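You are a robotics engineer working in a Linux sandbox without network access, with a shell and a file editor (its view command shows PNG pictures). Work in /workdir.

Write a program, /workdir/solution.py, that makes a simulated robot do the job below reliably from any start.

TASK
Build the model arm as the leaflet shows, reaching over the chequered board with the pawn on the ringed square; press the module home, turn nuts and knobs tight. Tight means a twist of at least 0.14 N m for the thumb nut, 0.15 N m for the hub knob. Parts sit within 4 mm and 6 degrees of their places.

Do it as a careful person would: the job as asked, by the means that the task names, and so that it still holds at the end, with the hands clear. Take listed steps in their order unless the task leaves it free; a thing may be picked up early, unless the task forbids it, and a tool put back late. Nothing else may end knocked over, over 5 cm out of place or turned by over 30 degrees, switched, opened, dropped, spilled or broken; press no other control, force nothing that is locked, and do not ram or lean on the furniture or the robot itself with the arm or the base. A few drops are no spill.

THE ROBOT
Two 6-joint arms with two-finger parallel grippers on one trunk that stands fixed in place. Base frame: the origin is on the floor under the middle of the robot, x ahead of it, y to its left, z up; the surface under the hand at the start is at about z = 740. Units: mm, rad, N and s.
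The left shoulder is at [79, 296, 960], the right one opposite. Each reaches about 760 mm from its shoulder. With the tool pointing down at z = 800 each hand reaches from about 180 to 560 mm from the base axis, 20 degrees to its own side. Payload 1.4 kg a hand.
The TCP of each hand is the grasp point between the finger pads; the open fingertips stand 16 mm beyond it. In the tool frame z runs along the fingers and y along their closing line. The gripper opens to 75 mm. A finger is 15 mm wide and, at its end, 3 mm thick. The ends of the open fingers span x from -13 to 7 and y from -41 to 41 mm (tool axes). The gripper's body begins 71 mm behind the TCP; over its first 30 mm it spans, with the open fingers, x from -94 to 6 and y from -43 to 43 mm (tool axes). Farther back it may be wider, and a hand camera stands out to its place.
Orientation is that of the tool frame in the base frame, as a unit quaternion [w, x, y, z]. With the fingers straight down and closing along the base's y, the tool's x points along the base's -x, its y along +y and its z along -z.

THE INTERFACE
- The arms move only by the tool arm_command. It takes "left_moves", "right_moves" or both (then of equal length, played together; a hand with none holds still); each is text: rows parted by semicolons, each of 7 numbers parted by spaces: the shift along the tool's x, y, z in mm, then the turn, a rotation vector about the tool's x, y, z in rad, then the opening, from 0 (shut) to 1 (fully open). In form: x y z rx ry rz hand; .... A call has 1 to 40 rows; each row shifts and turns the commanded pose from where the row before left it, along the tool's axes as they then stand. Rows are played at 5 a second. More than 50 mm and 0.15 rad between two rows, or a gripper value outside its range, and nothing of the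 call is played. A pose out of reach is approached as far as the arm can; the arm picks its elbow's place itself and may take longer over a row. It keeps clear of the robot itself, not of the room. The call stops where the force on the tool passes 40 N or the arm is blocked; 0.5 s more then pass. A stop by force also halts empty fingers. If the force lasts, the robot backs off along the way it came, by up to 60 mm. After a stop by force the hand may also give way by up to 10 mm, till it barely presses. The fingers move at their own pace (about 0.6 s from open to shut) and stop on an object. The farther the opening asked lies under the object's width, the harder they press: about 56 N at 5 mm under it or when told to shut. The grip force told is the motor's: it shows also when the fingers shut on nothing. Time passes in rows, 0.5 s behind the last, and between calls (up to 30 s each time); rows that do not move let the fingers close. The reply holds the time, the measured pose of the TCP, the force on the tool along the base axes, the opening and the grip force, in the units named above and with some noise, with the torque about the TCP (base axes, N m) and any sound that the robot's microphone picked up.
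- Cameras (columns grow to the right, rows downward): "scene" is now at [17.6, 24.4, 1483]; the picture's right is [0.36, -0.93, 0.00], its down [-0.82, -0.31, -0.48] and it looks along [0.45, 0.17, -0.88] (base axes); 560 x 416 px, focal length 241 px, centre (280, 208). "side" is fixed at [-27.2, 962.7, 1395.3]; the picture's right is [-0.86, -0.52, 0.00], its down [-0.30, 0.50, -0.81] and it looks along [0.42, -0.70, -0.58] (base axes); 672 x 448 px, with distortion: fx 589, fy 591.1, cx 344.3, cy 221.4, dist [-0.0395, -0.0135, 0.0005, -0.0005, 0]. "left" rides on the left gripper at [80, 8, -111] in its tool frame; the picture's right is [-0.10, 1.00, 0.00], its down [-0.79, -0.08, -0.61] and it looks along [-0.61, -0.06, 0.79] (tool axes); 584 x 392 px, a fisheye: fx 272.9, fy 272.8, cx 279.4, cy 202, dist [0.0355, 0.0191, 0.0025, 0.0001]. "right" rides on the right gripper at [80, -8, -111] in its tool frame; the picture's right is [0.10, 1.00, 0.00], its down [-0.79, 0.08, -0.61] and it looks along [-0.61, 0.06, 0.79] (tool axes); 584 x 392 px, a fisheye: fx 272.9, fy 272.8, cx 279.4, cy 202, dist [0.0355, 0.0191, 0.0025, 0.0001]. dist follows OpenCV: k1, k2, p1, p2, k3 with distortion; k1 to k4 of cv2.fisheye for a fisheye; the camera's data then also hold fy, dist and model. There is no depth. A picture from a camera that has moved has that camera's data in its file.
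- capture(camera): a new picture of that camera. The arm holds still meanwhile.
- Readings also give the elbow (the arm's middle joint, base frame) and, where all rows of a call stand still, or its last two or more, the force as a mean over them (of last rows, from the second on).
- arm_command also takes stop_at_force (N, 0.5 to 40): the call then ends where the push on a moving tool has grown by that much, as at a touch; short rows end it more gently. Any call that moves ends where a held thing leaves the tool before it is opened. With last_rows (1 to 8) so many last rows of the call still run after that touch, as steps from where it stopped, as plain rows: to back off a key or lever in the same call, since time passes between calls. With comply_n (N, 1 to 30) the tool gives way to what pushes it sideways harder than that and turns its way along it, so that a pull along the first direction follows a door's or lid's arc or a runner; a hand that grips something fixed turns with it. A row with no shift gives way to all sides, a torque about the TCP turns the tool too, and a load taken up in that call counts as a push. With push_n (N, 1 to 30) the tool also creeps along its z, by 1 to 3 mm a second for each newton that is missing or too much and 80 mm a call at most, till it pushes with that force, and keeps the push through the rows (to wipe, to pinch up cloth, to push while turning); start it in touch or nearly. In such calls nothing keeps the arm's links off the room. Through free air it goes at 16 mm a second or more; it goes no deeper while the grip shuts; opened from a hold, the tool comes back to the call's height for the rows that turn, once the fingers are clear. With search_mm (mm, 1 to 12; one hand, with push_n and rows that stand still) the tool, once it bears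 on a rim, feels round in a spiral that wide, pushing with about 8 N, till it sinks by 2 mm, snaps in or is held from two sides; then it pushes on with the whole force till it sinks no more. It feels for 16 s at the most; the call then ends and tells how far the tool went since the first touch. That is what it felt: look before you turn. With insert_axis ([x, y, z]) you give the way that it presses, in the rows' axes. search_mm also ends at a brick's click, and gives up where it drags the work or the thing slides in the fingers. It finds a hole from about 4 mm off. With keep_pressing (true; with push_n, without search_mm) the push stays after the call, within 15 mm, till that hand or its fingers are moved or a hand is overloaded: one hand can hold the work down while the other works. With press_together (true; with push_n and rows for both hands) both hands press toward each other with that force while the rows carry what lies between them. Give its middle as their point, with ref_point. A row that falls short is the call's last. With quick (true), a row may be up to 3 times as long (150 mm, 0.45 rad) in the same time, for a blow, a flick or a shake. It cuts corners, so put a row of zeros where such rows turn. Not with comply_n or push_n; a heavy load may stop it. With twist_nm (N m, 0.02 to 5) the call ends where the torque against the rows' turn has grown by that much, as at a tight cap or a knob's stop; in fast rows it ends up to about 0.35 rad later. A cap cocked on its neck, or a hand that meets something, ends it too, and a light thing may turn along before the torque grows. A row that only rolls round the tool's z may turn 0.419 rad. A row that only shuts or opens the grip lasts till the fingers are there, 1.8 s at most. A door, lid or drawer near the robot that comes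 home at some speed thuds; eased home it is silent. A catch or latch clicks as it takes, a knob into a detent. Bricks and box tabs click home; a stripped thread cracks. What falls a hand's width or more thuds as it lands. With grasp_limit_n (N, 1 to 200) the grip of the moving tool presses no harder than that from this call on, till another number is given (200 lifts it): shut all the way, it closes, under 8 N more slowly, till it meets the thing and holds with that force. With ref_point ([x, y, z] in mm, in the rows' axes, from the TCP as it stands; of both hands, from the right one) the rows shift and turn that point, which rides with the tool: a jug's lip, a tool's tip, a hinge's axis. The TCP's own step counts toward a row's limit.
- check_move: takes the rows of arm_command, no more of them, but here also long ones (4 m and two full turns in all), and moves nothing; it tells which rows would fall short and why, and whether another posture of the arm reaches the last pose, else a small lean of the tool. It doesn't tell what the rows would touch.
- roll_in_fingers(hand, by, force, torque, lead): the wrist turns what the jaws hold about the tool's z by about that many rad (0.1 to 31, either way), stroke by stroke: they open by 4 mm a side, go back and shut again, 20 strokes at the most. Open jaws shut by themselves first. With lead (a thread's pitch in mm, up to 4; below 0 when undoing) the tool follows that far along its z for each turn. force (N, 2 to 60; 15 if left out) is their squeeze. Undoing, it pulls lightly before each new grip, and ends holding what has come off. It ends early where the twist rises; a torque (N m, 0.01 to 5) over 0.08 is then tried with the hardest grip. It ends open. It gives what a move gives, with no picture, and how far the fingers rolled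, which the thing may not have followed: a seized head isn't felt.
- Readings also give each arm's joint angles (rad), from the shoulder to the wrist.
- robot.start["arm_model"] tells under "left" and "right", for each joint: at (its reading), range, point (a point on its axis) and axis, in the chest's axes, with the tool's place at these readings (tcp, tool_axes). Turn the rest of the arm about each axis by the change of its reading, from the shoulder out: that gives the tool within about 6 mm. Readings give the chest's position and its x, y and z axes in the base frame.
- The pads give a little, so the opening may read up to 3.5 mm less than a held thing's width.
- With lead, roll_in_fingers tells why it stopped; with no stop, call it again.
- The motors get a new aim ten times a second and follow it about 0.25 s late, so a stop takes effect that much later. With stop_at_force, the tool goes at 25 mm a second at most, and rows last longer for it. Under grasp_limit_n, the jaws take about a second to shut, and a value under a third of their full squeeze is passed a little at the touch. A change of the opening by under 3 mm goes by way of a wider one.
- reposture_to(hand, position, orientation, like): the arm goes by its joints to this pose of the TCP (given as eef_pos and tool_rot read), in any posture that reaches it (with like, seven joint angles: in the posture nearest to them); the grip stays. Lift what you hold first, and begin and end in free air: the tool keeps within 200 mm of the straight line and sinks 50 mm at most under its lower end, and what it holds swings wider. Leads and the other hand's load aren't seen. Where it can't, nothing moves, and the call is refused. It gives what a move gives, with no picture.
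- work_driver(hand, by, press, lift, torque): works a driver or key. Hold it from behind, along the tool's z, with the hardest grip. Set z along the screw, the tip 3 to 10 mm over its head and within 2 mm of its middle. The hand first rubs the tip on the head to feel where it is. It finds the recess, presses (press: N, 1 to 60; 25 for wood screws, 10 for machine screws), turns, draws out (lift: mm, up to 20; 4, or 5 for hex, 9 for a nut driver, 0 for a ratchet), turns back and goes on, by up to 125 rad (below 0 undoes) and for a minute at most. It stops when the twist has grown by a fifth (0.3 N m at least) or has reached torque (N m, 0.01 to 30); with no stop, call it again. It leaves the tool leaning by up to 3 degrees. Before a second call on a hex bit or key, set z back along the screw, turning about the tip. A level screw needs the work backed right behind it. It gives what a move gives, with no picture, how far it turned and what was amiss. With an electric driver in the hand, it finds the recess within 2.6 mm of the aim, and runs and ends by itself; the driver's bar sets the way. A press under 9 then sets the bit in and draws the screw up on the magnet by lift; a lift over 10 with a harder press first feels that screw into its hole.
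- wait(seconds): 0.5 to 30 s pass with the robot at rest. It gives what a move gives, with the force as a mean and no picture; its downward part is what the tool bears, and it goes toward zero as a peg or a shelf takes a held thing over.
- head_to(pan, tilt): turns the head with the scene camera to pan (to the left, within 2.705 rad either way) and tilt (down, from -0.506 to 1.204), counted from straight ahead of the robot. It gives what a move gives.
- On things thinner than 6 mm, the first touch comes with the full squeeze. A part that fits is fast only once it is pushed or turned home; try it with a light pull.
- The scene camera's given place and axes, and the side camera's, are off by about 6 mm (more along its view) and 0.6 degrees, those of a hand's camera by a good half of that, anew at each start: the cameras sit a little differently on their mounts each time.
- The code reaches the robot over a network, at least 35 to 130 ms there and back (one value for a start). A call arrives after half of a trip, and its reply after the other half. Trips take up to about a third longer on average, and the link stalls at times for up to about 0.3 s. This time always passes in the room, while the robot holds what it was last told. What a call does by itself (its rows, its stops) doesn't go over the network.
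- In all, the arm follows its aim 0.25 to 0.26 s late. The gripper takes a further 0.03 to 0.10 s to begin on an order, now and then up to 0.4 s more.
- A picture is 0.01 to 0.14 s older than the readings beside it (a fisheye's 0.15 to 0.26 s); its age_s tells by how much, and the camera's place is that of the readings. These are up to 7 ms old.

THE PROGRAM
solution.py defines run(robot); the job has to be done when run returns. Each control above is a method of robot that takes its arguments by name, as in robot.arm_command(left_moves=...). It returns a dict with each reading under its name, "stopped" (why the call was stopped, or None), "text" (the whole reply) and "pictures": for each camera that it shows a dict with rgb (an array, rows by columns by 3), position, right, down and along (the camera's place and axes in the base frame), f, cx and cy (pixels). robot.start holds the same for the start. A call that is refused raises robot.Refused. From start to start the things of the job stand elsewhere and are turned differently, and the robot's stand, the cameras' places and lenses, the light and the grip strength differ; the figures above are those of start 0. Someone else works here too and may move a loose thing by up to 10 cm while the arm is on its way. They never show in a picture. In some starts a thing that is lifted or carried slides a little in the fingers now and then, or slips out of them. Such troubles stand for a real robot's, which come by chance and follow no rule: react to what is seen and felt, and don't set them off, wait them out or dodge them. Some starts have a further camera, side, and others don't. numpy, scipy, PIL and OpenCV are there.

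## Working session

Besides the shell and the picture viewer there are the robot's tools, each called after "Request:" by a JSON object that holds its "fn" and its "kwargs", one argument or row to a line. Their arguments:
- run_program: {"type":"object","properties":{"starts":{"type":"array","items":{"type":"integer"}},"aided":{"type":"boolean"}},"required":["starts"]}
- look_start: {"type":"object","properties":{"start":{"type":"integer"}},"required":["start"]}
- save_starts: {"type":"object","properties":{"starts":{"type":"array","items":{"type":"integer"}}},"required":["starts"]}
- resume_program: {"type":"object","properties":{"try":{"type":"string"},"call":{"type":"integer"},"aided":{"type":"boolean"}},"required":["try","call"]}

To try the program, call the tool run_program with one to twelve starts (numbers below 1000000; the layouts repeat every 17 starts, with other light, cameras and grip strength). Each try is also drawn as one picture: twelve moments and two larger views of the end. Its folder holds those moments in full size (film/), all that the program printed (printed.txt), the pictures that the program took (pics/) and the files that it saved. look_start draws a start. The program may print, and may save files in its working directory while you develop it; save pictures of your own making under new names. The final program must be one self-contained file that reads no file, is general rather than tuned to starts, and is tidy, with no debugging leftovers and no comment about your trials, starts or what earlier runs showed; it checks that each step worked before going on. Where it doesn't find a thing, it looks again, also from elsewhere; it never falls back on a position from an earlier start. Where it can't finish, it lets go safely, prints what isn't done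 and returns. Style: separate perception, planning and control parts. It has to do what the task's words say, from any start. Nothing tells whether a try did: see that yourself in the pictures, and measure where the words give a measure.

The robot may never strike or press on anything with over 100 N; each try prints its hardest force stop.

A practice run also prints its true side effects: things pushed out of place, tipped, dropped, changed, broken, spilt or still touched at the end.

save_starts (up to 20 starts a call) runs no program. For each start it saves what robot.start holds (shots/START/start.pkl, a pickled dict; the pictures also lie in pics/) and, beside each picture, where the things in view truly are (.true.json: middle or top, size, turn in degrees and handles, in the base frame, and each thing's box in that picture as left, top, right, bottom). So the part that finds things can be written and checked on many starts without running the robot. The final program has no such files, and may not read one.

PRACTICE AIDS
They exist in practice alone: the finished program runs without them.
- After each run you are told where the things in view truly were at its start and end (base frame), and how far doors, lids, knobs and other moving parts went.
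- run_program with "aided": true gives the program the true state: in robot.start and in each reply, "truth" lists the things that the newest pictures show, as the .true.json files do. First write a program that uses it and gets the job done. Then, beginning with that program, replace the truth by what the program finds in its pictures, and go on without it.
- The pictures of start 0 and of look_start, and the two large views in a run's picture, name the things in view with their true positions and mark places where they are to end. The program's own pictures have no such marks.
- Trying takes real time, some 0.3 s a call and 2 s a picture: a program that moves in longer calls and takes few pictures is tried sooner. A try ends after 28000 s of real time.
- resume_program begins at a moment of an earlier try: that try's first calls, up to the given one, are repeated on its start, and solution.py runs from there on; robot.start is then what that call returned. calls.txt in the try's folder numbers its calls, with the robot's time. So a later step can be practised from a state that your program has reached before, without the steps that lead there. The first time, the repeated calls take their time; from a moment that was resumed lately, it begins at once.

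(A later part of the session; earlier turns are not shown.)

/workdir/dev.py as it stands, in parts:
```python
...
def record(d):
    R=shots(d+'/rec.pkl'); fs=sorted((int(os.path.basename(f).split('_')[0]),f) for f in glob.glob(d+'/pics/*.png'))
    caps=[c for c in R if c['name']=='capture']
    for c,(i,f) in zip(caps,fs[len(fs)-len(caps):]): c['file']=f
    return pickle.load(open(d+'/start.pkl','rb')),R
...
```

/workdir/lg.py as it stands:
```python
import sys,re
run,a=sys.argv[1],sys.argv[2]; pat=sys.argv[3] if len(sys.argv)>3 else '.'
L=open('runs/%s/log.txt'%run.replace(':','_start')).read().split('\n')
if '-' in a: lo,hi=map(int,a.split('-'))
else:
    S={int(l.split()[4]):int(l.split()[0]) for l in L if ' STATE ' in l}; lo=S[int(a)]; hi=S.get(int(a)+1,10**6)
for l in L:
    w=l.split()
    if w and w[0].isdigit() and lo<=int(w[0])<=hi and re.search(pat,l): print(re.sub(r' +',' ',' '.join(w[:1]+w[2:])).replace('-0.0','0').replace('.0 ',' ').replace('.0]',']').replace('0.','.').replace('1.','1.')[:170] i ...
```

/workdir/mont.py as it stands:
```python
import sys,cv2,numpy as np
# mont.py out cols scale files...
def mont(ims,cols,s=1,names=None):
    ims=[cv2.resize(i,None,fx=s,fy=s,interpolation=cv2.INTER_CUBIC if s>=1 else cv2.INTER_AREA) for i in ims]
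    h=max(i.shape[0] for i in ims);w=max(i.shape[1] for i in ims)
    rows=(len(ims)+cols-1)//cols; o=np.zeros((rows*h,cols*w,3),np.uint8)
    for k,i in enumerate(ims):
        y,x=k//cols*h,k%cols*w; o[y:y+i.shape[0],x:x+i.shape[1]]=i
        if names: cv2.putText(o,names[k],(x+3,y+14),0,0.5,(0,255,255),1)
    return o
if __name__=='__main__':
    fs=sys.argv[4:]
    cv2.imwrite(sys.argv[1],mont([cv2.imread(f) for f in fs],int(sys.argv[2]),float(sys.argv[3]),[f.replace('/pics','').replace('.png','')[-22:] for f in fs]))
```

View /workdir/v/show.png

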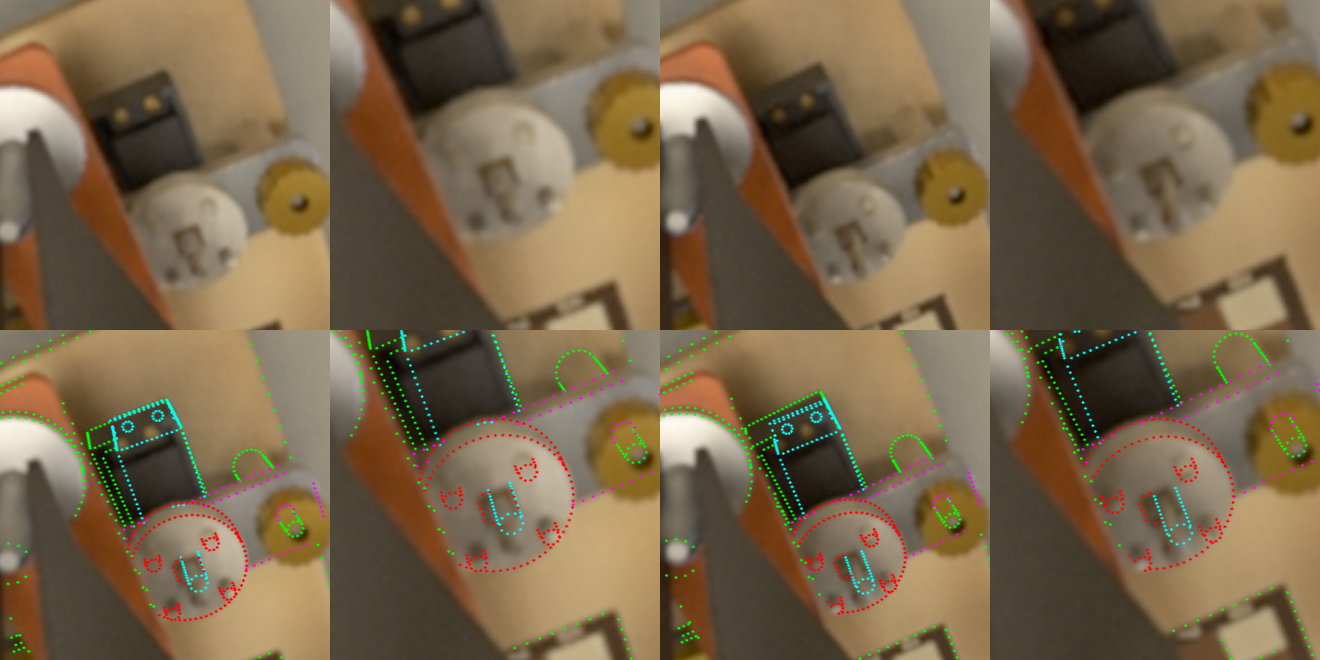

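```bash
cd /workdir; for d in runs/021_start*; do grep -B1 UPSET $d/log.txt | grep ' see ' | grep -v baseboard | sed "s/^/${d#runs\/021_start} /" ; done | sed -E 's/ +/ /g; s/ t[0-9]+ see//' | grep -E 'servo|horn|clamp|arm|driver|gripper' | cut -c1-150 | head -90; cat src/d_vision.py | sed -n 95,209p
```

```text
0 462 upper arm 0.61/0.71 n394 s18 [0.5 1.0 0.0 -0.9 -0.2 0.0] [0.5 0.3 -0.6 -2.5 -0.1 0.0]
0 715 model gripper 0.39/0.64 n164 s13 [0.5 0.0 -2.3 0.0 -3.1 0.1] [-1.3 -0.5 -3.6 -0.1 -4.2 0.1]
0 725 forearm 0.64/0.77 n177 s23 [-4.6 0.5 0.3 -0.0 0.3 -0.2] [-6.6 0.5 -0.1 0.1 -2.6 -0.3]
0 780 model gripper 0.39/0.71 n91 s6 [0.3 -0.0 1.1 -0.1 1.3 -0.1] [0.1 -0.1 2.5 -0.3 4.9 -0.8]
10 775 forearm 0.62/0.72 n282 s3 [-0.7 -0.0 0.2 0.1 -0.2 0.1] [-2.9 0.1 1.1 0.8 0.2 0.1]
10 785 finger servo 0.64/0.80 n139 s3 [-0.8 0.3 1.9 0.7 -0.3 -0.8] [-0.8 -1.2 4.4 -4.0 -0.2 -0.2]
12 533 clamp bar 0.27/0.62 n48 s4 [-0.4 0.2 -0.4 -0.2 0.0 0.0] [-0.7 -1.6 -0.0 0.9 0.0 0.2]
12 533 upper arm 0.61/0.73 n362 s21 [0.5 -1.5 -2.8 3.0 0.6 -0.3] [0.3 -4.9 -4.0 3.6 1.4 -0.4]
12 535 upper arm 0.55/0.77 n570 s17 [0.3 0.3 1.1 -0.2 -0.3 0.3] [-1.5 4.7 5.5 0.0 -1.2 0.3]
12 585 upper arm 0.73/0.73 n240 s56 [-1.4 0.2 0.1 -2.5 -0.8 3.3] 
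12 628 upper arm 0.51/0.76 n304 s20 [-0.6 0.6 -0.8 -0.2 -0.2 0.5] [0.3 0.6 0.1 -1.4 -0.5 1.6]
12 753 upper arm 0.76/0.71 n373 s28 [-1.1 0.8 -0.3 -0.4 -0.4 -0.4] 
12 856 forearm 0.65/0.65 n229 s37 [-0.3 -0.4 -0.3 -0.3 0.5 5.9] 
13 350 clamp bar 0.54/0.71 n55 s1 [-0.1 0.2 0.3 -0.1 0.1 -0.2] [-0.2 -0.3 0.2 0.1 0.4 -1.6]
13 631 forearm 0.50/0.59 n275 s31 [0.3 0.2 0.5 0.5 -0.6 5.6] [-0.1 0.8 -0.3 0.8 0.2 6.1]
13 687 forearm 0.65/0.69 n322 s42 [-0.3 0.0 0.2 -0.0 -0.1 -1.1] [-0.5 -0.2 0.4 -0.3 0.0 -1.2]
13 747 model gripper 0.73/0.74 n68 s25 [0.3 -0.3 2.0 -0.1 2.5 0.2] 
14 518 shoulder servo 0.43/0.57 n142 s2 [0.2 -0.2 -0.6 -0.1 -0.3 -0.4] [3.4 3.2 0.1 -2.4 -1.4 -3.2]
14 518 shoulder horn 0.49/0.71 n165 s5 [-1.0 -0.5 1.1 0.4 -0.2 -0.1] [-1.4 -3.7 1.2 2.9 0.4 1.8]
14 737 upper arm 0.71/0.74 n218 s31 [-1.5 -3.8 1.1 3.9 -0.4 0.4] 
14 806 upper arm 0.31/0.72 n220 s11 [0.6 0.5 -0.2 -0.4 -0.0 3.0] [0.0 -0.1 -0.3 -1.4 0.1 5.4]
14 1114 forearm 0.61/0.62 n343 s28 [-0.9 -0.6 0.4 0.1 -0.1 5.0] 
15 533 upper arm 0.62/0.74 n409 s2 [0.1 0.3 -0.1 -0.1 -0.0 1.4] [0.1 -0.2 -0.3 -1.4 0.3 1.6]
15 740 elbow servo 0.57/0.74 n103 s2 [-0.1 -0.4 0.1 0.2 0.1 -0.5] [-0.1 1.1 -0.1 -0.7 0.2 -1.0]
15 889 model gripper 0.47/0.67 n160 s11 [1.3 -0.1 -2.7 0.1 -2.9 -0.0] [1.2 -0.0 -4.6 0.3 -4.7 0.1]
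15 899 forearm 0.62/0.74 n193 s12 [-3.2 -0.6 0.9 -0.2 0.2 -0.0] [-4.5 -0.8 0.6 0.5 -3.6 -0.1]
15 917 forearm 0.55/0.74 n107 s3 [-0.2 0.7 -0.5 0.2 -0.1 0.2] [1.9 0.8 -0.7 -0.3 -2.8 0.3]
16 511 upper arm 0.72/0.82 n332 s8 [0.4 0.7 0.1 -0.5 0.2 -0.0] [0.3 -0.3 -0.5 -2.3 0.3 -0.0]
16 781 model gripper 0.66/0.79 n164 s3 [0.1 -0.8 0.2 -0.0 -1.5 -1.2] [0.4 2.8 1.4 2.4 -1.6 -1.5]
16 827 model gripper 0.37/0.78 n52 s3 [-0.6 1.2 -1.2 -0.3 -0.7 -0.4] [-2.4 2.4 -1.6 -2.5 -4.7 0.5]
16 844 model gripper 0.53/0.76 n121 s17 [2.2 1.2 -1.7 3.1 0.4 2.2] [0.8 -3.1 -1.7 0.5 4.4 1.3]
2 549 upper arm 0.81/0.81 n533 s34 [0.1 1.1 0.5 2.0 -1.4 -0.5] 
2 589 upper arm 0.24/0.82 n424 s5 [0.6 -0.8 -0.5 0.0 0.1 -0.7] [-0.1 0.1 -0.1 -3.4 -0.4 5.8]
2 633 upper arm 0.48/0.81 n439 s41 [-0.8 -0.3 0.7 0.5 1.3 -4.7] [-0.5 -0.2 0.3 1.7 0.1 -4.5]
2 697 upper arm 0.31/0.78 n303 s1 [-0.0 0.4 0.1 -0.1 0.0 0.1] [0.4 -0.0 -0.9 -2.3 0.1 4.1]
2 820 elbow horn 0.32/0.58 n30 s0 [-0.0 0.1 0.1 -0.0 0.0 0.0] [-0.7 1.0 -1.5 -1.4 -0.4 -0.1]
2 870 forearm 0.67/0.67 n416 s35 [-0.4 -0.0 0.1 0.1 -0.0 5.9] 
28 532 upper arm 0.60/0.79 n239 s7 [0.1 -1.0 0.7 -0.2 0.3 0.2] [-0.4 -0.3 0.1 -2.2 0.2 0.1]
28 671 forearm 0.70/0.73 n299 s33 [0.0 -0.0 -0.1 0.3 -0.3 6.0] [-0.7 -0.4 0.4 0.1 -0.1 6.2]
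28 777 model gripper 0.39/0.67 n189 s10 [0.4 -0.8 -1.3 0.6 -0.7 -0.1] [-8.3 -3.2 -0.5 0.1 0.1 -2.1]
28 788 model gripper 0.54/0.65 n149 s6 [-0.7 1.0 -1.7 0.6 1.7 -0.3] [10.0 3.5 -3.3 2.0 -2.2 0.7]
4 451 upper arm 0.67/0.81 n276 s5 [-0.1 -0.4 -0.2 -0.3 0.0 0.1] [0.0 0.7 -0.5 -1.8 -0.2 -0.0]
4 644 forearm 0.75/0.75 n268 s34 [-0.2 -0.6 -0.4 0.4 0.1 5.8] 
9 506 upper arm 0.81/0.82 n547 s32 [0.1 0.4 0.6 -0.8 -0.1 0.0] 
9 521 upper arm 0.36/0.53 n211 s5 [-2.1 0.0 0.0 -0.0 -0.7 -0.2] [4.2 1.6 0.7 3.8 -2.6 -3.2]
9 548 upper arm 0.23/0.78 n217 s11 [1.8 1.5 0.7 -0.4 0.1 1.3] [-3.6 -1.5 -0.2 -7.0 2.8 7.6]
9 688 elbow servo 0.58/0.65 n234 s12 [0.9 -2.4 1.0 1.4 -0.3 -0.1] [1.6 -2.8 2.0 0.2 -1.7 -0.2]
9 787 forearm 0.55/0.64 n332 s27 [2.2 1.4 -0.5 -0.2 0.6 5.3] [-1.1 1.0 0.2 -0.1 0.2 5.5]
9 980 finger servo 0.80/0.80 n86 s31 [2.0 4.2 1.3 -0.1 -0.0 8.6] 
        along = unit(self.project(edges[:, :3] + 0.1 * edges[:, 3:6]) - pixels)
        return edges, pixels, along[:, ::-1] * (1, -1)

    def nearest_edges(self, edges, pixels, normals, reach):
        """How far along its normal each sample finds an edge, and how clear (0 to 1) that is."""
        offsets = np.arange(-reach - 1.5, reach + 1.6, 0.5)
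        path = pixels[:, None] + normals[:, None] * offsets[:, None]
        along = (normals[:, ::-1] * (1, -1))[:, None]
        profile = sum(self.colours(path + along * aside, cv2.INTER_CUBIC)
                      for aside in (-1.2, 0, 1.2)) / 3
        slope = (profile[:, 4:] + profile[:, 3:-1] - profile[:, 1:-3] - profile[:, :-4]) / 3
        strength = norm(slope)
        brighter = ((self.project(edges[:, :3] + 0.1 * edges[:, 6:9]) - pixels) * normals).sum(1)
        before, here, after = strength[:, :-2], strength[:, 1:-1], strength[:, 2:]
        offsets = offsets[3:-3]
        peak = (here >= before) & (here > after) & (here > 2 * self.grain)
        peak &= slope[:, 1:-1].sum(2) * brighter[:, None] >= 0
        best = (peak * np.sqrt(here) * np.exp(-(offsets / reach) ** 2)).argmax(1)
        before, here, after, peak = (a[np.arange(len(best)), best]
                                     for a in (before, here, after, peak))
        fraction = np.clip((after - before) / (2 * here - before - after + 1e-6), -1, 1)
        return offsets[best] + fraction / 4, peak * here ** 2 / (here ** 2 + (4 * self.grain) ** 2)


@dataclass
class Fit:
    pose: np.ndarray
    covariance: np.ndarray
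    support: float
    samples: int
    surprise: float
    good: bool = False


def match_edges(view, shape, pose, others, reach):
    """Pairs of model points and picture edges: points, normals, places, clarity, weights."""
    edges, pixels, normals = view.visible_edges(shape.at(pose), others)
    offsets = clarity = np.zeros(0)
    if len(edges):
        offsets, clarity = view.nearest_edges(edges, pixels, normals, reach)
    return (transform(inverse(pose), edges[:, :3]), normals, (pixels * normals).sum(1) + offsets,
            clarity, edges[:, 9])


def refine(view, shape, prior, covariance, others=Shape(), start=None, reaches=(3, 2, 1.5)):
    """The pose near the prior at which the shape's edges lie on those of the picture."""
    pose = prior if start is None else start
    stiffness = np.linalg.inv(covariance)
    for reach in reaches:
        local, normals, places, clarity, weights = match_edges(view, shape, pose, others, reach)
        rows = np.einsum("nij,nj->ni", step_rates(view, transform(pose, local), pose[:3, 3]), normals)
        for scale in (0.6 * reach, 0.4 * reach, 0.3 * reach):
            error = places - (view.project(transform(pose, local)) * normals).sum(1)
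            trust = weights * clarity / (1 + (error / scale) ** 2) ** 1.5 / EDGE_SIGMA ** 2
            normal = stiffness + rows.T @ (rows * trust[:, None])
            pull = stiffness @ step_between(pose, prior) + rows.T @ (trust * error)
            pose = stepped(pose, np.linalg.solve(normal, pull))
    support = (weights * np.sqrt(clarity) * np.exp(-(error / 0.9) ** 2)).sum() / (weights.sum() + 3)
    step = step_between(prior, pose)
    return Fit(pose, np.linalg.inv(normal), support, len(local), step @ stiffness @ step)


def step_rates(view, points, pivot):
    """Pixels per unit of a step about a pivot, for each point, as N x 6 x 2."""
    rates = view.pixel_rates(points)
    return np.concatenate([rates, np.cross((points - pivot)[..., None], rates, axis=1)], 1)


def search(view, shape, pose, covariance, others, count=2, points=110):
    """Rough poses within the doubt at which the shape lies on edges, with their scores."""
    edges, pixels, normals = view.visible_edges(shape.at(pose), others)
    if len(edges) < 10:
        return []
    weight = np.cumsum(edges[:, 9])
    keep = np.searchsorted(weight, (np.arange(points) + 0.5) / points * weight[-1])
    root = np.linalg.cholesky(covariance)
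    motion = np.einsum("ik,nij->kjn", root, step_rates(view, edges[keep, :3], pose[:3, 3]))
    axes, sizes, modes = np.linalg.svd(motion.reshape(6, -1) / np.sqrt(points), full_matrices=False)
    modes = (modes * np.sqrt(points)).astype(np.float32)
    maps = view.edge_maps
    turn = np.arctan2(normals[keep, 1], normals[keep, 0]) / np.pi
    layer = np.rint(turn * len(maps)).astype(np.int32) % len(maps) * maps[0].size
    origin = pixels[keep].T.ravel().astype(np.float32) + 0.5

    def scores_of(trials):
        column, row = np.split((origin + trials.astype(np.float32) @ modes).astype(np.int32), 2, 1)
        return maps.take(layer + row * maps.shape[2] + column, mode="clip").mean(1) / 255

    random = np.random.default_rng(0)
    matter = sizes > 0.6
    number = int(np.clip(12 * np.prod(np.maximum(1.6 * sizes, 1)), 150, 24000))
    trials = random.normal(size=(number, 6)) * 1.25 * sizes * matter
    for scatter in (1.3, 0.7, 0):
        scores = np.concatenate([scores_of(part) for part in np.array_split(trials, 8)])
        order = np.argsort(0.003 * ((trials / sizes) ** 2).sum(1) - scores)[:200]
        leaders = []
        while len(order) and len(leaders) < 12:
            leaders.append(order[0])
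            order = order[norm(trials[order] - trials[order[0]]) > 3]
        offspring = random.normal(size=(len(leaders), min(number // 8, 90), 6)) * scatter * matter
        offspring[:, 0] = 0
        best, trials = trials[leaders], (trials[leaders][:, None] + offspring).reshape(-1, 6)
    return [(score, stepped(pose, root @ axes @ (trial / sizes)))
            for score, trial in zip(scores[leaders], best[:count])]


def locate(view, shape, pose, covariance, others=Shape(), count=2):
    """The best fit of a shape that lies within the doubt about its pose."""
    starts = [pose] + [start for _, start in search(view, shape, pose, covariance, others, count)]
    marks, fits = shape.edges[::5, :3], []
    for start in starts:
        pixels = view.project(transform(start, marks))
        if all(norm(view.project(transform(fit.pose, marks)) - pixels).mean() > 1.2 for fit in fits):
            fits.append(refine(view, shape, pose, covariance, others, start))
    return max(fits, key=lambda fit: fit.support - 0.002 * fit.surprise)
```

```bash
cd /workdir; cat src/d_x_finding.py; sed -n 1,135p src/b_shapes.py
```

```text
# =============================================================================
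# Perception: finding the parts on the table
# =============================================================================

TABLE_Z = 740.0
CELL = 2.5
MAP_CORNER, MAP_SIZE = np.array([130.0, -800.0]), (320, 640)


def round_kernel(radius):
    size = 2 * int(radius / CELL) + 1
    return cv2.getStructuringElement(cv2.MORPH_ELLIPSE, (size, size))


def footprint(shape, corner=MAP_CORNER, size=MAP_SIZE):
    """A mask of the cells under a placed shape; rows run along x and columns along y."""
    mask = np.zeros(size, np.uint8)
    for corners in shape.solids:
        cells = np.rint((corners[:, :2] - corner)[:, ::-1] / CELL * 16).astype(np.int32)
        cv2.fillConvexPoly(mask, cv2.convexHull(cells), 1, shift=4)
    return mask


def sight(view, points):
    """How good (0 to about 1) a view's line of sight to points on the table is."""
    offset = view.eye - points
    return (offset[..., 2] / norm(offset)) ** 2 * (300 / np.maximum(norm(offset), 200)) ** 2


class TableMap:
    """The table from above, merged from the three best views of each cell."""

    def __init__(self, views, known=Shape()):
        self.views, self.known = views, known
        cells = np.moveaxis(np.indices(MAP_SIZE), 0, -1)
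        self.points = np.dstack([MAP_CORNER + CELL * cells, np.full(MAP_SIZE, TABLE_Z + 7)])
        layers = np.zeros((3, *MAP_SIZE, 5), np.float32)
        for view in views:
            layer = self._layer(view, known)
            for kept in layers:
                better = layer[..., 4] > kept[..., 4]
                kept[better], layer[better] = layer[better], kept[better]
        merged = np.median(np.where(layers[..., 4:] > 0.3 * layers[0, ..., 4:], layers, layers[0]), 0)
        self.hsv = cv2.cvtColor(merged[..., :3].copy(), cv2.COLOR_RGB2HSV)
        self.detail = merged[..., 3] * (layers[0, ..., 4] > 0.12)
        self.seen = layers[0, ..., 4] > 0

    def _layer(self, view, known):
        """Colour relative to the table's, amount of detail, and sight."""
        pixels = view.project(self.points).astype(np.float32)
        free = cv2.remap(view.free_pixels(known), pixels, None, cv2.INTER_NEAREST)
        quality = sight(view, self.points) * view.contains(pixels) * free
        colour = view.colours(pixels)
        near = colour[quality >= 0.12 * quality.max()][::7]
        greyish = near[(near.min(1) > 0.6 * near.max(1)) & (near.max(1) > 60)]
        grey = np.median(greyish if len(greyish) else near, 0) + 1
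        detail = cv2.remap(view.detail, pixels, None, cv2.INTER_LINEAR) * (quality > 0)
        detail = cv2.erode(cv2.dilate(detail, round_kernel(7.5)), round_kernel(10))
        return np.dstack([colour / grey, detail / 255, quality]).astype(np.float32)

    @cached_property
    def table(self):
        """A mask of the table's top."""
        grey = ((self.hsv[..., 1] < 0.2) & (self.hsv[..., 2] > 0.5) & self.seen).astype(np.uint8)
        grey = cv2.morphologyEx(grey | footprint(self.known), cv2.MORPH_OPEN, round_kernel(10))
        grey = cv2.morphologyEx(grey, cv2.MORPH_CLOSE, round_kernel(20))
        outlines, _ = cv2.findContours(grey, cv2.RETR_EXTERNAL, cv2.CHAIN_APPROX_SIMPLE)
        cv2.drawContours(grey, outlines, -1, 1, cv2.FILLED)
        wide = cv2.morphologyEx(grey, cv2.MORPH_OPEN, np.ones((91, 91)),
                                borderType=cv2.BORDER_CONSTANT, borderValue=0)
        outlines, _ = cv2.findContours(wide, cv2.RETR_EXTERNAL, cv2.CHAIN_APPROX_SIMPLE)
        if not outlines:
            return grey
        return cv2.fillConvexPoly(0 * grey, cv2.convexHull(max(outlines, key=cv2.contourArea)), 1)

    def likeness(self, colours):
        hue, saturation, brightness = np.moveaxis(self.hsv, -1, 0)
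        best = np.zeros(MAP_SIZE, np.float32)
        for hues, saturations, brightnesses in colours:
            beyond = [(np.abs(wrap(hue - np.mean(hues), 360)) - np.ptp(hues) / 2) / 12,
                      np.abs(saturation - saturation.clip(*saturations)) / 0.2,
                      np.abs(brightness - brightness.clip(*brightnesses)) / 0.3]
            best = np.maximum(best, 1 - np.max(beyond, 0), dtype=np.float32)
        return best

    def likely_places(self, kind, evidence, count):
        """Scores and poses at which the kind's footprint best covers a map of evidence."""
        shape = kind.shape
        half = int(shape.radius / CELL) + 7
        best, best_yaw = np.full(MAP_SIZE, -1.0), np.zeros(MAP_SIZE)
        centred = level_pose(*-shape.middle[:2])
        for yaw in np.linspace(0, np.pi, 1 if kind.turns > 2 else min(half, 30), endpoint=False):
            inside = footprint(shape.at(level_pose(yaw=yaw) @ centred), -CELL * half, (2 * half + 1,) * 2)
            ring = cv2.dilate(inside, round_kernel(15)) - cv2.dilate(inside, round_kernel(CELL))
            score = cv2.filter2D(evidence, -1, inside / inside.sum() - 0.8 * ring / ring.sum())
            best_yaw[score > best] = yaw
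            best = np.maximum(best, score)
        peaks = np.argwhere((best >= cv2.dilate(best, round_kernel(15))) & (best > 0.12))
        peaks = sorted(map(tuple, peaks), key=lambda cell: -best[cell])[:count]
        return [(best[cell], level_pose(*self.points[cell][:2], TABLE_Z, best_yaw[cell]) @ centred)
                for cell in peaks]

    def clutter(self, known):
        """Blocks over whatever stands on the table and is none of the known things."""
        unknown = ((self.detail > 0.6) & (cv2.erode(self.table, round_kernel(20)) > 0)
                   & (cv2.dilate(footprint(known), round_kernel(15)) == 0)
                   & ((self.hsv[..., 1] > 0.25) | (self.hsv[..., 2] > 0.9))).astype(np.uint8)
        unknown = cv2.morphologyEx(unknown, cv2.MORPH_CLOSE, round_kernel(10))
        unknown = cv2.morphologyEx(unknown, cv2.MORPH_OPEN, round_kernel(15))
        blocks = []
        for outline in cv2.findContours(unknown, cv2.RETR_EXTERNAL, cv2.CHAIN_APPROX_SIMPLE)[0]:
            centre, radius = cv2.minEnclosingCircle(outline)
            width = 2 * CELL * radius
            blocks.append(cone(*MAP_CORNER + CELL * np.flip(centre), TABLE_Z, TABLE_Z + 60, width, width))
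        return joined(blocks)


def best_views(views, point, others, count):
    usable = [view for view in views if view.contains(view.project(point), 12)
              and not view.hand.hides(point[None], view.eye, 3)[0]
              and not others.hides(point[None], view.eye, 0)[0]]
    return sorted(usable, key=lambda view: -sight(view, point))[:count]


def examine(views, kind, pose, others, shift, yaw_step):
    """The kind's best fit near a place, tried at turns of a step apart: mean support and pose."""
    shape = kind.shape
    middle = transform(pose, shape.middle)
    views = best_views(views, middle, others, 3)
    if not views:
        return 0.0, pose
    starts = []
    for yaw in np.arange(0, 359.0 / kind.turns, yaw_step) * DEG:
        start = turned(pose, UP * yaw, middle)
        lever = step_carrier(start[:3, 3] - middle)
        doubt = lever @ spread([shift, shift, 1], [0.1, 0.1, 3 if yaw_step > 90 else yaw_step / 3]) @ lever.T
        starts += search(views[0], shape, start, doubt, others, 1)
    best = 0.0, pose
    for _, start in sorted(starts, key=lambda entry: -entry[0])[:3]:
        doubt = spread([1.5, 1.5, 1], [0.2, 0.2, min(3, 90 / shape.radius)])
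        first = refine(views[0], shape, start, doubt, others)
        if first.support > max(best[0] - 0.1, 0.3):
            fits = [first] + [locate(view, shape, first.pose, doubt, others, 1) for view in views[1:]]
            support = np.average([fit.support for fit in fits], weights=[fit.samples + 1 for fit in fits])
            if support > best[0]:
                best = support, first.pose
    return best


def find_parts(table_map, table, wanted, thorough):
    """Kind and pose of as many of the wanted parts as stand upright on the table."""
    views, others = table_map.views, table_map.known
    free = (cv2.dilate(footprint(others), round_kernel(CELL)) == 0) * cv2.erode(table, round_kernel(15))
    candidates = []
    for kind in dict.fromkeys(wanted):
        likeness = table_map.likeness(kind.colours)
        evidence = np.maximum(likeness, 0.6 * thorough) * table_map.detail * free
        shift = (5 if thorough else 3) + kind.shape.height / 15
        yaw_step = 30 if thorough or kind.shape.radius < 44 else 180
        for _, place in table_map.likely_places(kind, evidence, wanted.count(kind) + 3 + 4 * thorough):
            support, pose = examine(views, kind, place, others, shift, yaw_step)
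            if support > 0.52:
                cells = footprint(kind.shape.at(pose))
                score = support + 0.3 * cv2.mean(likeness, cells)[0] + 0.05 * np.log(kind.shape.radius)
                candidates.append((score, kind, pose, cells))
    wanted, found, taken = list(wanted), [], np.zeros(MAP_SIZE, np.uint8)
    for _, kind, pose, cells in sorted(candidates, key=lambda entry: -entry[0]):
        if kind in wanted and (cells & taken).sum() < 0.2 * cells.sum():
            wanted.remove(kind)
            found.append((kind, level_pose(*pose[:2, 3], TABLE_Z, yaw_of(pose))))
            taken |= cells
    return found


def find_baseboard(view):
    table_map = TableMap([view])
    wood = cv2.morphologyEx(table_map.likeness(BASEBOARD.colours), cv2.MORPH_CLOSE, round_kernel(15))
    places = table_map.likely_places(BASEBOARD, wood * table_map.table, 5)
    support, pose = max((examine([view], BASEBOARD, place, Shape(), 10, 180) for _, place in places),
                        key=lambda entry: entry[0], default=(0, None))
    return level_pose(*pose[:2, 3], TABLE_Z, yaw_of(pose)) if support > 0.5 else None


def find_leaflet(view, board):
    """The pose of the leaflet, which leans on its easel behind the baseboard."""
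    guesses = [level_pose(board[0, 3] + behind, board[1, 3], TABLE_Z, yaw * DEG)
               for behind in (150, 220, 290) for yaw in (-12, 0, 12)]
    doubt = spread([30, 40, 1], [0.3, 1.5, 5])
    fit = max((locate(view, LEAFLET_SHAPE, guess, doubt) for guess in guesses),
              key=lambda fit: fit.support)
    return fit.pose if fit.support > 0.5 else None
# =============================================================================
# The kit: shapes of the parts
# =============================================================================

EDGE_SPACING = 1.6
PLANES_PER_SOLID = 14


class Shape:
    """Convex solids, with the edges by which a camera can tell where they are.

    An edge sample is a row of: point (3), tangent (3), direction to the
    brighter side or zeros (3), weight. A cone is a row of: the middles of its
    two ends (6), their radii (2), weight; its outline depends on the view.
    """

    def __init__(self, solids=(), edges=(), cones=()):
        self.solids = [np.asarray(corners, float) for corners in solids]
        self.edges = np.reshape(edges, (-1, 10))
        self.cones = np.reshape(cones, (-1, 9))

    def __add__(self, other):
        return joined([self, other])

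    @cached_property
    def planes(self):
        """For each solid the rows (n, d) such that n.x + d <= 0 inside."""
        planes = np.tile([0.0, 0.0, 0.0, -1e3], (len(self.solids), PLANES_PER_SOLID, 1))
        for rows, corners in zip(planes, self.solids):
            faces = np.unique(ConvexHull(corners).equations.round(4), axis=0)
            rows[:len(faces)] = faces
        return planes

    @cached_property
    def corners(self):
        return np.concatenate(self.solids)

    @cached_property
    def bounds(self):
        """For each solid its lowest and highest coordinates."""
        return np.reshape([(c.min(0), c.max(0)) for c in self.solids], (-1, 2, 3))

    @cached_property
    def height(self):
        return self.corners[:, 2].max()

    @cached_property
    def middle(self):
        return (self.corners.min(0) + self.corners.max(0)) / 2

    @cached_property
    def radius(self):
        return norm((self.corners - self.middle)[:, :2]).max()

    @cached_property
    def skeleton(self):
        """Points along the edges of the solids, each of which joins two rings of corners."""
        rings = [np.stack(np.split(corners, 2)) for corners in self.solids]
        start = np.concatenate([np.r_[ring[0], ring[1], ring[0]] for ring in rings])
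        end = np.concatenate([np.r_[*np.roll(ring, 1, 1), ring[1]] for ring in rings])
        counts = np.ceil(norm(end - start) / 5).clip(1, 40).astype(int)
        edge = np.repeat(np.arange(len(counts)), counts)
        share = (np.cumsum(counts)[edge] - np.arange(len(edge))) / counts[edge]
        return start[edge] + (end - start)[edge] * share[:, None]

    def at(self, pose):
        axes = pose[:3, :3].T
        edges, cones = self.edges, self.cones
        moved = Shape([transform(pose, corners) for corners in self.solids],
                      np.c_[transform(pose, edges[:, :3]), edges[:, 3:6] @ axes,
                            edges[:, 6:9] @ axes, edges[:, 9]],
                      np.c_[transform(pose, cones[:, :3]), transform(pose, cones[:, 3:6]),
                            cones[:, 6:]])
        moved.planes = self.planes @ inverse(pose)
        return moved

    def edges_from(self, eye):
        """All edge samples, with the outlines that the cones show to this eye."""
        foot, top = self.cones[:, :3], self.cones[:, 3:6]
        foot_radius, top_radius, weight = self.cones[:, 6:].T
        length, axis = norm(top - foot), unit(top - foot)
        along = ((eye - foot) * axis).sum(1)
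        across = eye - foot - along[:, None] * axis
        cosine = (foot_radius + (top_radius - foot_radius) * along / length) / (norm(across) + 1e-9)
        counts = np.where(np.abs(cosine) < 0.9, np.maximum(length / EDGE_SPACING - 0.37, 1), 0).astype(int)
        cone = np.repeat(np.arange(len(counts)), counts)
        share = ((np.cumsum(counts)[cone] - np.arange(len(cone))) / (counts[cone] + 1))[:, None]
        rows = [self.edges]
        for side in (-1, 1):
            sine = side * np.sqrt(np.maximum(1 - cosine ** 2, 0))
            out = cosine[:, None] * unit(across) + sine[:, None] * np.cross(axis, unit(across))
            start = (foot + out * foot_radius[:, None])[cone]
            span = (top + out * top_radius[:, None])[cone] - start
            rows.append(np.c_[start + share * span, unit(span), 0 * span, weight[cone]])
        return np.concatenate(rows)

    def hides(self, points, eye, margin):
        """Which points the solids, grown by a margin, hide from the eye."""
        to_solid = self.bounds.mean(1) - eye
        reach = norm(self.bounds[:, 1] - self.bounds[:, 0]) / 2 + 2 * abs(margin)
        passing = (to_solid ** 2).sum(1) - (unit(points - eye) @ to_solid.T) ** 2
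        point, solid = np.nonzero(passing < reach ** 2)
        planes = self.planes[solid]
        at_point = np.einsum("nkj,nj->nk", planes[..., :3], points[point]) + planes[..., 3] - margin
        at_eye = (self.planes @ np.r_[eye, 1])[solid] - margin
        crossing = at_point / (at_point - at_eye + 1e-12)
        enters = np.where(at_point > 0, np.where(at_eye > 0, 2, crossing), 0).max(1)
        leaves = np.where(at_eye > 0, crossing, 1).min(1).clip(max=1)
        return np.isin(np.arange(len(points)), point[enters < leaves])

    def clearance(self, points, enough):
        """A lower bound of the least distance of the points from the solids, up to `enough`."""
        least = enough
        close = ((self.bounds[:, 0] < points.max(0) + enough)
                 & (self.bounds[:, 1] > points.min(0) - enough)).all(1)
        for planes, (low, high) in zip(self.planes[close], self.bounds[close]):
            near = points[((points > low - enough) & (points < high + enough)).all(1)]
            if len(near):
                least = min(least, (near @ planes[:, :3].T + planes[:, 3]).max(1).min())
        return least

    def gap(self, other, pose, enough):
        """The distance, up to `enough`, from another shape that has this pose."""
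        points = transform(pose, other.skeleton)
        least = self.clearance(points, enough)
        near = ((self.skeleton > points.min(0) - enough) & (self.skeleton < points.max(0) + enough)).all(1)
        if least > 0 and near.any():
            return other.clearance(transform(inverse(pose), self.skeleton[near]), least)
        return least


def joined(shapes):
    shapes = list(shapes) or [Shape()]
    whole = Shape([corners for shape in shapes for corners in shape.solids],
                  np.concatenate([shape.edges for shape in shapes]),
```

```bash
cd /workdir; grep -H "SETBACK" runs/0*/log.txt | grep -iE "left the|not seen|nowhere" | cut -c1-200; cat ed.py; cat t40.py | head -20; cat t54.py
```

```text
runs/014_start1/log.txt:767 t1380 SETBACK elbow knob the part is not seen in the fingers
runs/014_start1/log.txt:782 t1404 SETBACK elbow knob the part is not seen in the fingers
runs/014_start1/log.txt:797 t1429 SETBACK elbow knob the part is not seen in the fingers
runs/014_start1/log.txt:813 t1455 SETBACK elbow knob the part is not seen in the fingers
runs/014_start1/log.txt:828 t1480 SETBACK elbow knob the part is not seen in the fingers
runs/014_start10/log.txt:552 t1193 SETBACK shoulder knob stopped in row 1 (left hand): the held thing left the tool; the commanded pose is now the measured one
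runs/014_start11/log.txt:531 t971 SETBACK second thumb nut stopped in row 8 (left hand): the held thing left the tool; the commanded pose is now the measured one
runs/014_start11/log.txt:576 t1055 SETBACK second thumb nut the part is nowhere to be seen
runs/014_start11/log.txt:668 t1240 SETBACK second thumb nut the part is nowhere to be seen
runs/014_start11/log.txt:713 t1331 SETBACK second thumb nut the part is nowhere to be seen
runs/014_start2/log.txt:1221 t2595 SETBACK model gripper the part is not seen in the fingers
runs/014_start2/log.txt:1274 t2708 SETBACK model gripper the part is nowhere to be seen
runs/014_start3/log.txt:805 t1558 SETBACK second counterweight stopped in row 7 (left hand): the held thing left the tool; the commanded pose is now the measured one
runs/014_start8/log.txt:1847 t3518 SETBACK model gripper the part is nowhere to be seen
runs/014_start8/log.txt:1892 t3611 SETBACK model gripper the part is nowhere to be seen
runs/014_start8/log.txt:1937 t3703 SETBACK model gripper the part is nowhere to be seen
runs/014_start9/log.txt:676 t1378 SETBACK upper arm the part is nowhere to be seen
runs/014_start9/log.txt:721 t1479 SETBACK upper arm the part is nowhere to be seen
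runs/014_start9/log.txt:766 t1580 SETBACK upper arm the part is nowhere to be seen
runs/021_start2/log.txt:662 t1189 SETBACK first counterweight stopped in row 1 (right hand): the held thing left the tool; the commanded pose is now the measured one
runs/021_start28/log.txt:851 t1580 SETBACK model gripper the part is nowhere to be seen
def sub(f,*pairs):
    p='/workdir/src/'+f; s=open(p).read()
    for a,b in zip(pairs[::2],pairs[1::2]):
        if isinstance(a,tuple):
            i=s.index(a[0]); j=s.index(a[1],i+1) if a[1] else len(s); s=s[:i]+b+s[j:]
        else:
            assert s.count(a)==1,(f,s.count(a),a); s=s.replace(a,b)
    open(p,'w').write(s)
from dev import *
def calls(run):
    start,RR=record('runs/'+run); K={s:Kinematics(start['arm_model'][s],make_pose(start['chest position'],orthonormal(np.transpose(start['chest axes'])))) for s in SIDES}
    J=lambda r,s:np.array(r[s+'_joint angles'])[MOVING_JOINTS]
    rd=lambda r,s:make_pose(r[s+'_eef_pos'],K[s].forward(J(r,s))[:3,:3])
    C={s:rd(start,s) for s in SIDES}; last=start; out=[]
    tags={}
    for l in open('runs/%s/log.txt'%run):
        w=l.split()
        if len(w)>2 and w[0].isdigit(): tags.setdefault(int(w[0]),w[2]+(w[3] if w[2]=='feel' else ''))
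    for c in RR:
        if c['name']!='arm_command': continue
        r=c['reply']
        for s in SIDES:
            if s+'_moves' not in c['kw']: continue
            P=[C[s]]
            for row in c['kw'][s+'_moves'].split(';'):
                x=np.array(row.split(),float); P.append(P[-1]@make_pose(x[:3],rotation(x[3:6])))
            C[s]=P[-1]; bad=bool(r['stopped'] or 'approached as far' in r['text'])
            if bad: C[s]=rd(r,s)
from fake import *
def setup(n,off=None):
    f=Fake(n); b=Builder(f); w=b.world
    B,L,F,cl,w.table=pickle.load(open('v/found%d.pkl'%n,'rb')); w.add(BOARD,BASEBOARD.shape,B,on_table(1,1)); w.scenery=LEAFLET_SHAPE.at(L)+Shape(cl); dev.find_parts=lambda *a:[(getattr(dev,k),P) for k,P in F]; dev.TableMap=lambda *a:0; w.find([],STEPS)
    tb=[t for t in f.start['truth'] if 'cheq' in t['name']][0]; W=level_pose(*(np.array(tb['centre'][:2])-B[:2,3]))
    for k in w.shapes: b.belief.poses[k]=W@b.belief.poses[k]
    w.scenery=w.scenery.at(W)
    if off:
        for s in SIDES: b.belief.errors[s][3]=off*DEG; b.belief.errors[s][18]=off*3.85; b.belief.errors[s][20]=-off*.8
    return b
if __name__=='__main__':
    b=setup(5); P=b.belief.pose('push rod'); print(P[:3,3],yaw_of(P)/DEG,b.belief.pose(BOARD)[:3,3],yaw_of(b.belief.pose(BOARD))/DEG,b.world.scenery.solids[0].round())
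    pl=b.planner('push rod')
    for s in SIDES:
        re=b.belief.reach(s); print(s,[norm((transform(P,(x,0,0))-re.arm.base)[:2]).round() for x in (-71,0,71)])
    for roll in (0,45,90,115):
        o=[]
        for lean in (30,40,50,55,60,65):
            ax=leaning_axes(lean*DEG)@rotation((0,0,roll*DEG)); H=hand_hull(0).corners@ax.T; tip=H[H[:,2].argsort()]; tips=(hand_hull(0).corners[:,2]>15)
            ok=H[~tips,2].min()-H[tips,2].min()
            r=max([r for r in range(500,800,2) if re.margin(make_pose(re.arm.base*(1,1,0)+(r,0,741-H[tips,2].min()),ax))>.02],default=0)
            o.append('%d:%d(%d)'%(lean,r+H[tips,0].mean(),ok))
        print(roll,o)
```

```bash
cd /workdir; python lg.py 021:2 650-700 | cut -c1-150 | head -60; cat > t64.py <<'E'
from dev import *
for run,n in (('021_start2',662),('014_start10',552),('014_start11',531),('014_start3',805)):
    st,R=record('runs/'+run)
    print(run)
    for c in R:
        if n-4<=c['n']<=n+1 and c['name']=='arm_command':
            r=c['reply']; s=[k for k in SIDES if k+'_moves' in c['kw']][0]
            print(' ',c['n'],r['t'],len(c['kw'][s+'_moves'].split(';')),r[s+'_eef_pos'],r[s+'_gripper_width'],r['stopped'] and r['stopped'][:50],r['text'].partition('heard:')[2][:60])
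E
python t64.py
```

```text
650 shut 23.9 25
651 TEXT stopped in row 3 (left hand): the torque grew by the amount asked; the commanded pose is now the measured one
651 truth shoulder servo err [.9 .3 .4 .7] in board [-99.7 46.5 56] yaw -1 tilt 0 board [491, 34] -92
653 STATE 653 11
653 == first counterweight [('right', (.0), (0, 0, 'y', 30, 4, 0, 0, .0), 0), ('left', (.2), (0, 0, 'y', 30, 4, 0, 0, .0), -12)]
656 see baseboard .84/.84 n961 s2 [.2 -0 1.1 .2 -.1 -0]
656 see first counterweight .78/.78 n119 s2 [1.1 .7 -1.2 -.1 .4 0]
657 descend [.9 -.1 8.7 0 -.1 .1] .8
658 descend [.5 -.2 3.5 .1 -.2 -0] 2.24
659 descend [-.4 -.3 1 .1 0 .1] .83
660 shut 29.5 30
662 TEXT stopped in row 1 (right hand): the held thing left the tool; the commanded pose is now the measured one
662 SETBACK first counterweight stopped in row 1 (right hand): the held thing left the tool; the commanded pose is now the measured one
667 see baseboard .89/.89 n155 s0 [-.1 -.3 -.1 0 0 -.1]
669 see baseboard .78/.78 n707 s1 [-.4 -.1 -0 0 .1 -0]
671 see baseboard .86/.86 n1067 s2 [.4 -.7 -.1 0 .1 -.1]
671 found first counterweight [333.6 -271.1 740]
671 == first counterweight [('right', (.0), (0, 0, 'y', 30, 4, 0, 0, .0), 0), ('left', (.2), (0, 0, 'y', 30, 4, 0, 0, .0), -12)]
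673 see baseboard .83/.83 n953 s2 [-1 .3 .8 .1 -.1 .1]
673 see first counterweight .85/.85 n119 s2 [.6 .2 -1.1 -.1 .4 0]
674 descend [-.8 .2 7.7 -.1 0 -0] -.37
675 descend [-.3 -.3 3.1 -0 -.1 -.1] .07
676 descend [.1 -.3 .7 -0 -0 -.1] .99
677 shut 29.3 30
680 line [-.2 -1.8 6 -.1 .1 -.1]
681 line [-.4 -.9 3.2 -.1 .2 -.2]
682 line [.6 .8 2.8 .2 -.3 -.1]
683 line [-.1 .2 1.8 .1 -.2 -.1]
684 feel r0 [.9 .5 .6 -.1 .1 -.1] .08 0 [0 0 0]
687 == first counterweight [('left', (.2), (0, 0, 'y', 30, 4, 0, 0, .0), -12)]
690 see baseboard .85/.85 n387 s2 [-.3 .2 .3 .1 0 -.1]
690 see first counterweight .81/.81 n118 s1 [-.7 -.7 -1 0 .2 0]
691 descend [-1 .7 7.9 .2 0 -0] .59
692 descend [-.6 1.3 2.1 .3 .4 .1] .78
693 descend [.4 -1.1 -.4 .3 -.2 -.2] -.1
694 shut 29.3 30
697 see baseboard .64/.64 n347 s2 [1.1 -.4 .1 -.1 -0 .1]
697 see upper arm .31/.78 n303 s1 [-0 .4 .1 -.1 0 .1] [.4 -0 -.9 -2.3 .1 4.1]
697 UPSET upper arm
697 see first counterweight .83/.83 n83 s2 [.5 .5 1 1 -.6 -0]
697 truth first counterweight err [.5 -.3 .3 0] in board [-147.7 17.9 154] yaw -165 tilt 2 board [491, 34] -92
699 line [.1 .5 6.2 .4 .1 -.3]
700 line [-.7 .9 1.6 .2 .4 -.1]
021_start2
  658 1184.4 2 [338.0, -270.2, 762.0] 50.1 None 
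  659 1185.5 2 [337.0, -269.7, 759.6] 50.1 None 
  660 1187.0 1 [336.7, -269.4, 758.9] 29.5 None 
  661 1188.2 2 [333.2, -270.4, 774.5] 2.2 None 
  662 1189.1 18 [334.8, -269.7, 774.5] 0.0 stopped in row 1 (right hand): the held thing left 
  663 1190.2 2 [334.7, -269.8, 774.7] 0.0 None 
014_start10
  548 1184.8 1 [483.7, 75.3, 849.3] 24.6 None 
  549 1187.3 10 [491.1, 70.8, 850.7] 24.2 None 
  550 1188.3 1 [492.3, 69.0, 850.5] 35.1 None 
  551 1191.0 10 [494.4, 62.3, 851.2] 35.1 None 
  552 1193.3 1 [498.7, 58.8, 848.9] 5.5 stopped in row 1 (left hand): the held thing left  
  553 1194.7 1 [500.7, 57.3, 851.7] 17.2 None 
014_start11
  527 965.9 2 [431.2, 331.8, 762.7] 40.8 None 
  528 967.1 2 [433.0, 330.6, 759.4] 40.8 None 
  529 968.1 1 [432.0, 331.1, 758.1] 19.6 None 
  530 969.0 2 [429.0, 329.6, 770.8] 19.6 None 
  531 971.2 15 [452.1, 315.7, 869.3] 0.0 stopped in row 8 (left hand): the held thing left  
  532 972.2 1 [451.4, 316.8, 868.9] 12.0 None 
014_start3
  801 1553.1 2 [300.1, 297.2, 764.4] 49.9 None 
  802 1554.1 2 [300.0, 297.5, 761.4] 49.9 None 
  803 1555.2 1 [299.8, 297.3, 760.9] 29.9 None 
  804 1556.2 2 [296.7, 297.5, 774.4] 29.9 None 
  805 1558.3 24 [301.1, 298.2, 906.1] 0.0 stopped in row 7 (left hand): the held thing left  
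  806 1559.3 1 [301.1, 298.1, 906.1] 12.0 None 
```

```bash
cd /workdir; python t54.py; cat src/f_kinematics.py; ls runs/020_start5 runs/021_start5 | head -40
```

```text
[713.58  -6.17 740.  ] 99.30047817077225 [551.  35. 740.] -91.15129504146016 [[ 931.  202. 1004.]
 [ 796.  208.  738.]
 [ 774. -213.  739.]
 [ 908. -220. 1005.]
 [ 928.  202. 1005.]
 [ 794.  208.  739.]
 [ 771. -213.  740.]
 [ 906. -220. 1006.]]
left [np.float64(764.0), np.float64(722.0), np.float64(684.0)]
right [np.float64(702.0), np.float64(717.0), np.float64(738.0)]
0 ['30:622(20)', '40:664(18)', '50:700(9)', '55:717(-4)', '60:729(-19)', '65:742(-34)']
45 ['30:632(19)', '40:672(16)', '50:708(13)', '55:723(3)', '60:735(-8)', '65:744(-21)']
90 ['30:659(18)', '40:694(15)', '50:724(9)', '55:736(2)', '60:745(-5)', '65:752(-12)']
115 ['30:675(14)', '40:710(1)', '50:736(-16)', '55:744(-25)', '60:751(-35)', '65:756(-43)']
# =============================================================================
# Planning: what an arm can reach
# =============================================================================

MOVING_JOINTS = [0, 1, 3, 4, 5, 6]
LINK_MASSES = np.array([1.4, 1.0, 0.45, 0.4, 0.7])
LEAST_ELBOW_BEND = 0.42
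TRUE_JOINT_SLACK = np.array([0, 0, 0.12, 0.02, 0, 0.02])  # how much farther the joints truly go
PAST_THE_MIDDLE = 190


class Kinematics:
    """One arm: a turntable, three pitch joints, a sideways wrist joint and a roll joint."""

    def __init__(self, model, chest):
        self.rest = np.array(model["at"])[MOVING_JOINTS]
        self.limits = np.array(model["range"])[MOVING_JOINTS]
        self.limits[2, 0] = max(self.limits[2, 0], LEAST_ELBOW_BEND)
        self.points = transform(chest, np.array(model["point"])[MOVING_JOINTS])
        self.axes = unit(np.array(model["axis"])[MOVING_JOINTS]) @ chest[:3, :3].T
        self.tool = chest @ make_pose(model["tcp"], orthonormal(np.transpose(model["tool_axes"])))
        self.base = self.points[0]
        wrist = self.points[5] + self.axes[5] * ((self.points[4] - self.points[5]) @ self.axes[5])
        self.wrist = transform(inverse(self.tool), wrist)
        self.shoulder = np.array([norm((self.points[1] - self.base)[:2]), self.points[1, 2]])
        self.lengths = norm(np.diff(np.vstack([self.points[1:4], wrist]), axis=0))
        self.rest_angles = self._angles(self.tool)
        self.signs = np.sign([wrap(self._angles(self.forward(self.rest + step)) - self.rest_angles)[i]
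                              for i, step in enumerate(0.02 * np.eye(6))])

    def chain(self, joints):
        """A point on each joint's axis, the axes, and the tool's pose."""
        motion, points, axes = np.eye(4), [], []
        for point, axis, angle in zip(self.points, self.axes, joints - self.rest):
            points.append(transform(motion, point))
            axes.append(motion[:3, :3] @ axis)
            motion = turned(motion, axes[-1] * angle, points[-1])
        return np.array(points), np.array(axes), motion @ self.tool

    def forward(self, joints):
        return self.chain(joints)[2]

    def jacobian_and_load(self, joints):
        """The tool's step per rad of each joint, gravity's torque (N m) on each, the tool's pose."""
        points, axes, tool = self.chain(joints)
        middles = np.vstack([(points[1:3] + points[2:4]) / 2, points[4:], points[5] + 30 * tool[:3, 2]])
        borne = np.triu(np.tile(LINK_MASSES, (6, 1)), -1)
        moments = 9.81e-3 * (borne @ middles - borne.sum(1)[:, None] * points)
        load = moments[:, 0] * axes[:, 1] - moments[:, 1] * axes[:, 0]
        return np.c_[np.cross(axes, tool[:3, 3] - points), axes].T, load, tool

    def _angles(self, poses):
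        """The arm's geometric angles at tool poses; NaN beyond its reach."""
        wrist = poses[..., :3, :3] @ self.wrist + poses[..., :3, 3]
        offset = (wrist - self.base) * (1, 1, 0)
        out = unit(offset)
        aside = np.cross(UP, out)
        finger, closing = poses[..., :3, 2], poses[..., :3, 1]
        pitch = np.arctan2(finger[..., 2], (finger * out).sum(-1))
        swing = np.arcsin((finger * aside).sum(-1).clip(-1, 1))
        roll = np.arctan2((np.cross(aside, closing) * finger).sum(-1), (aside * closing).sum(-1))
        upper, fore, hand = self.lengths
        ahead = norm(offset) - self.shoulder[0] - hand * np.cos(pitch)
        above = wrist[..., 2] - self.shoulder[1] - hand * np.sin(pitch)
        cosine = (ahead ** 2 + above ** 2 - upper ** 2 - fore ** 2) / (2 * upper * fore)
        bend = np.where(np.abs(cosine) < 1, np.arccos(np.clip(cosine, -1, 1)), np.nan)
        lift = np.arctan2(above, ahead) + np.arctan2(fore * np.sin(bend), upper + fore * np.cos(bend))
        return np.stack([np.arctan2(out[..., 1], out[..., 0]), lift, bend,
                         pitch - lift + bend, swing, roll], -1)

    def joints(self, poses):
        return self.rest + self.signs * (self._angles(np.asarray(poses)) - self.rest_angles)

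    def room(self, joints, slack=0.0):
        """How far the joint nearest to its end is from it."""
        return (np.minimum(joints - self.limits[:, 0], self.limits[:, 1] - joints) + slack).min(-1)

    def radius_of(self, point):
        return norm((point - self.base)[:2])

    def outward(self, point):
        return unit((point - self.base) * (1, 1, 0))

    def pose_at(self, bearing, radius, height, lean):
        """A tool pose by its bearing (degrees, toward the arm's own side) and outward lean."""
        turn = level_pose(*self.base[:2], 0, bearing * DEG * np.sign(self.base[1]))
        return turn @ make_pose((radius, 0, height), leaning_axes(lean * DEG))


class Reach:
    """Kinematics in terms of the tool's true poses and the joints' readings."""

    def __init__(self, arm, offsets, mount, extension):
        self.arm, self.offsets, self.mount, self.extension = arm, offsets, mount, extension

    def joints(self, poses):
        return self.arm.joints(inverse(self.mount) @ poses @ inverse(self.extension)) - self.offsets

    def forward(self, joints):
        return self.mount @ self.arm.forward(joints + self.offsets) @ self.extension

    def margin(self, poses):
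        """The room left to the joints, both as they read and as they truly are; negative out of reach."""
        arm, poses = self.arm, np.asarray(poses)
        own_side = poses[..., 1, 3] * np.sign(arm.base[1]) + PAST_THE_MIDDLE
        rooms = arm.room(self.joints(poses)), arm.room(arm.joints(poses), TRUE_JOINT_SLACK), own_side / 400
        return np.nan_to_num(np.min(rooms, 0), nan=-1.0)


def leaning_axes(lean):
    """The axes of a tool that has its camera toward -x and points down and, by the lean, along x."""
    return rotation((0, -lean, 0)) @ np.diag([-1.0, 1.0, -1.0])
runs/020_start5:
pics

runs/021_start5:
calls.txt
errs.pkl
film
film.png
fits.pkl
log.txt
pics
printed.txt
rec.pkl
solution.py
start.pkl
state_227.pkl
state_248.pkl
state_267.pkl
state_290.pkl
state_310.pkl
state_36.pkl
state_443.pkl
```

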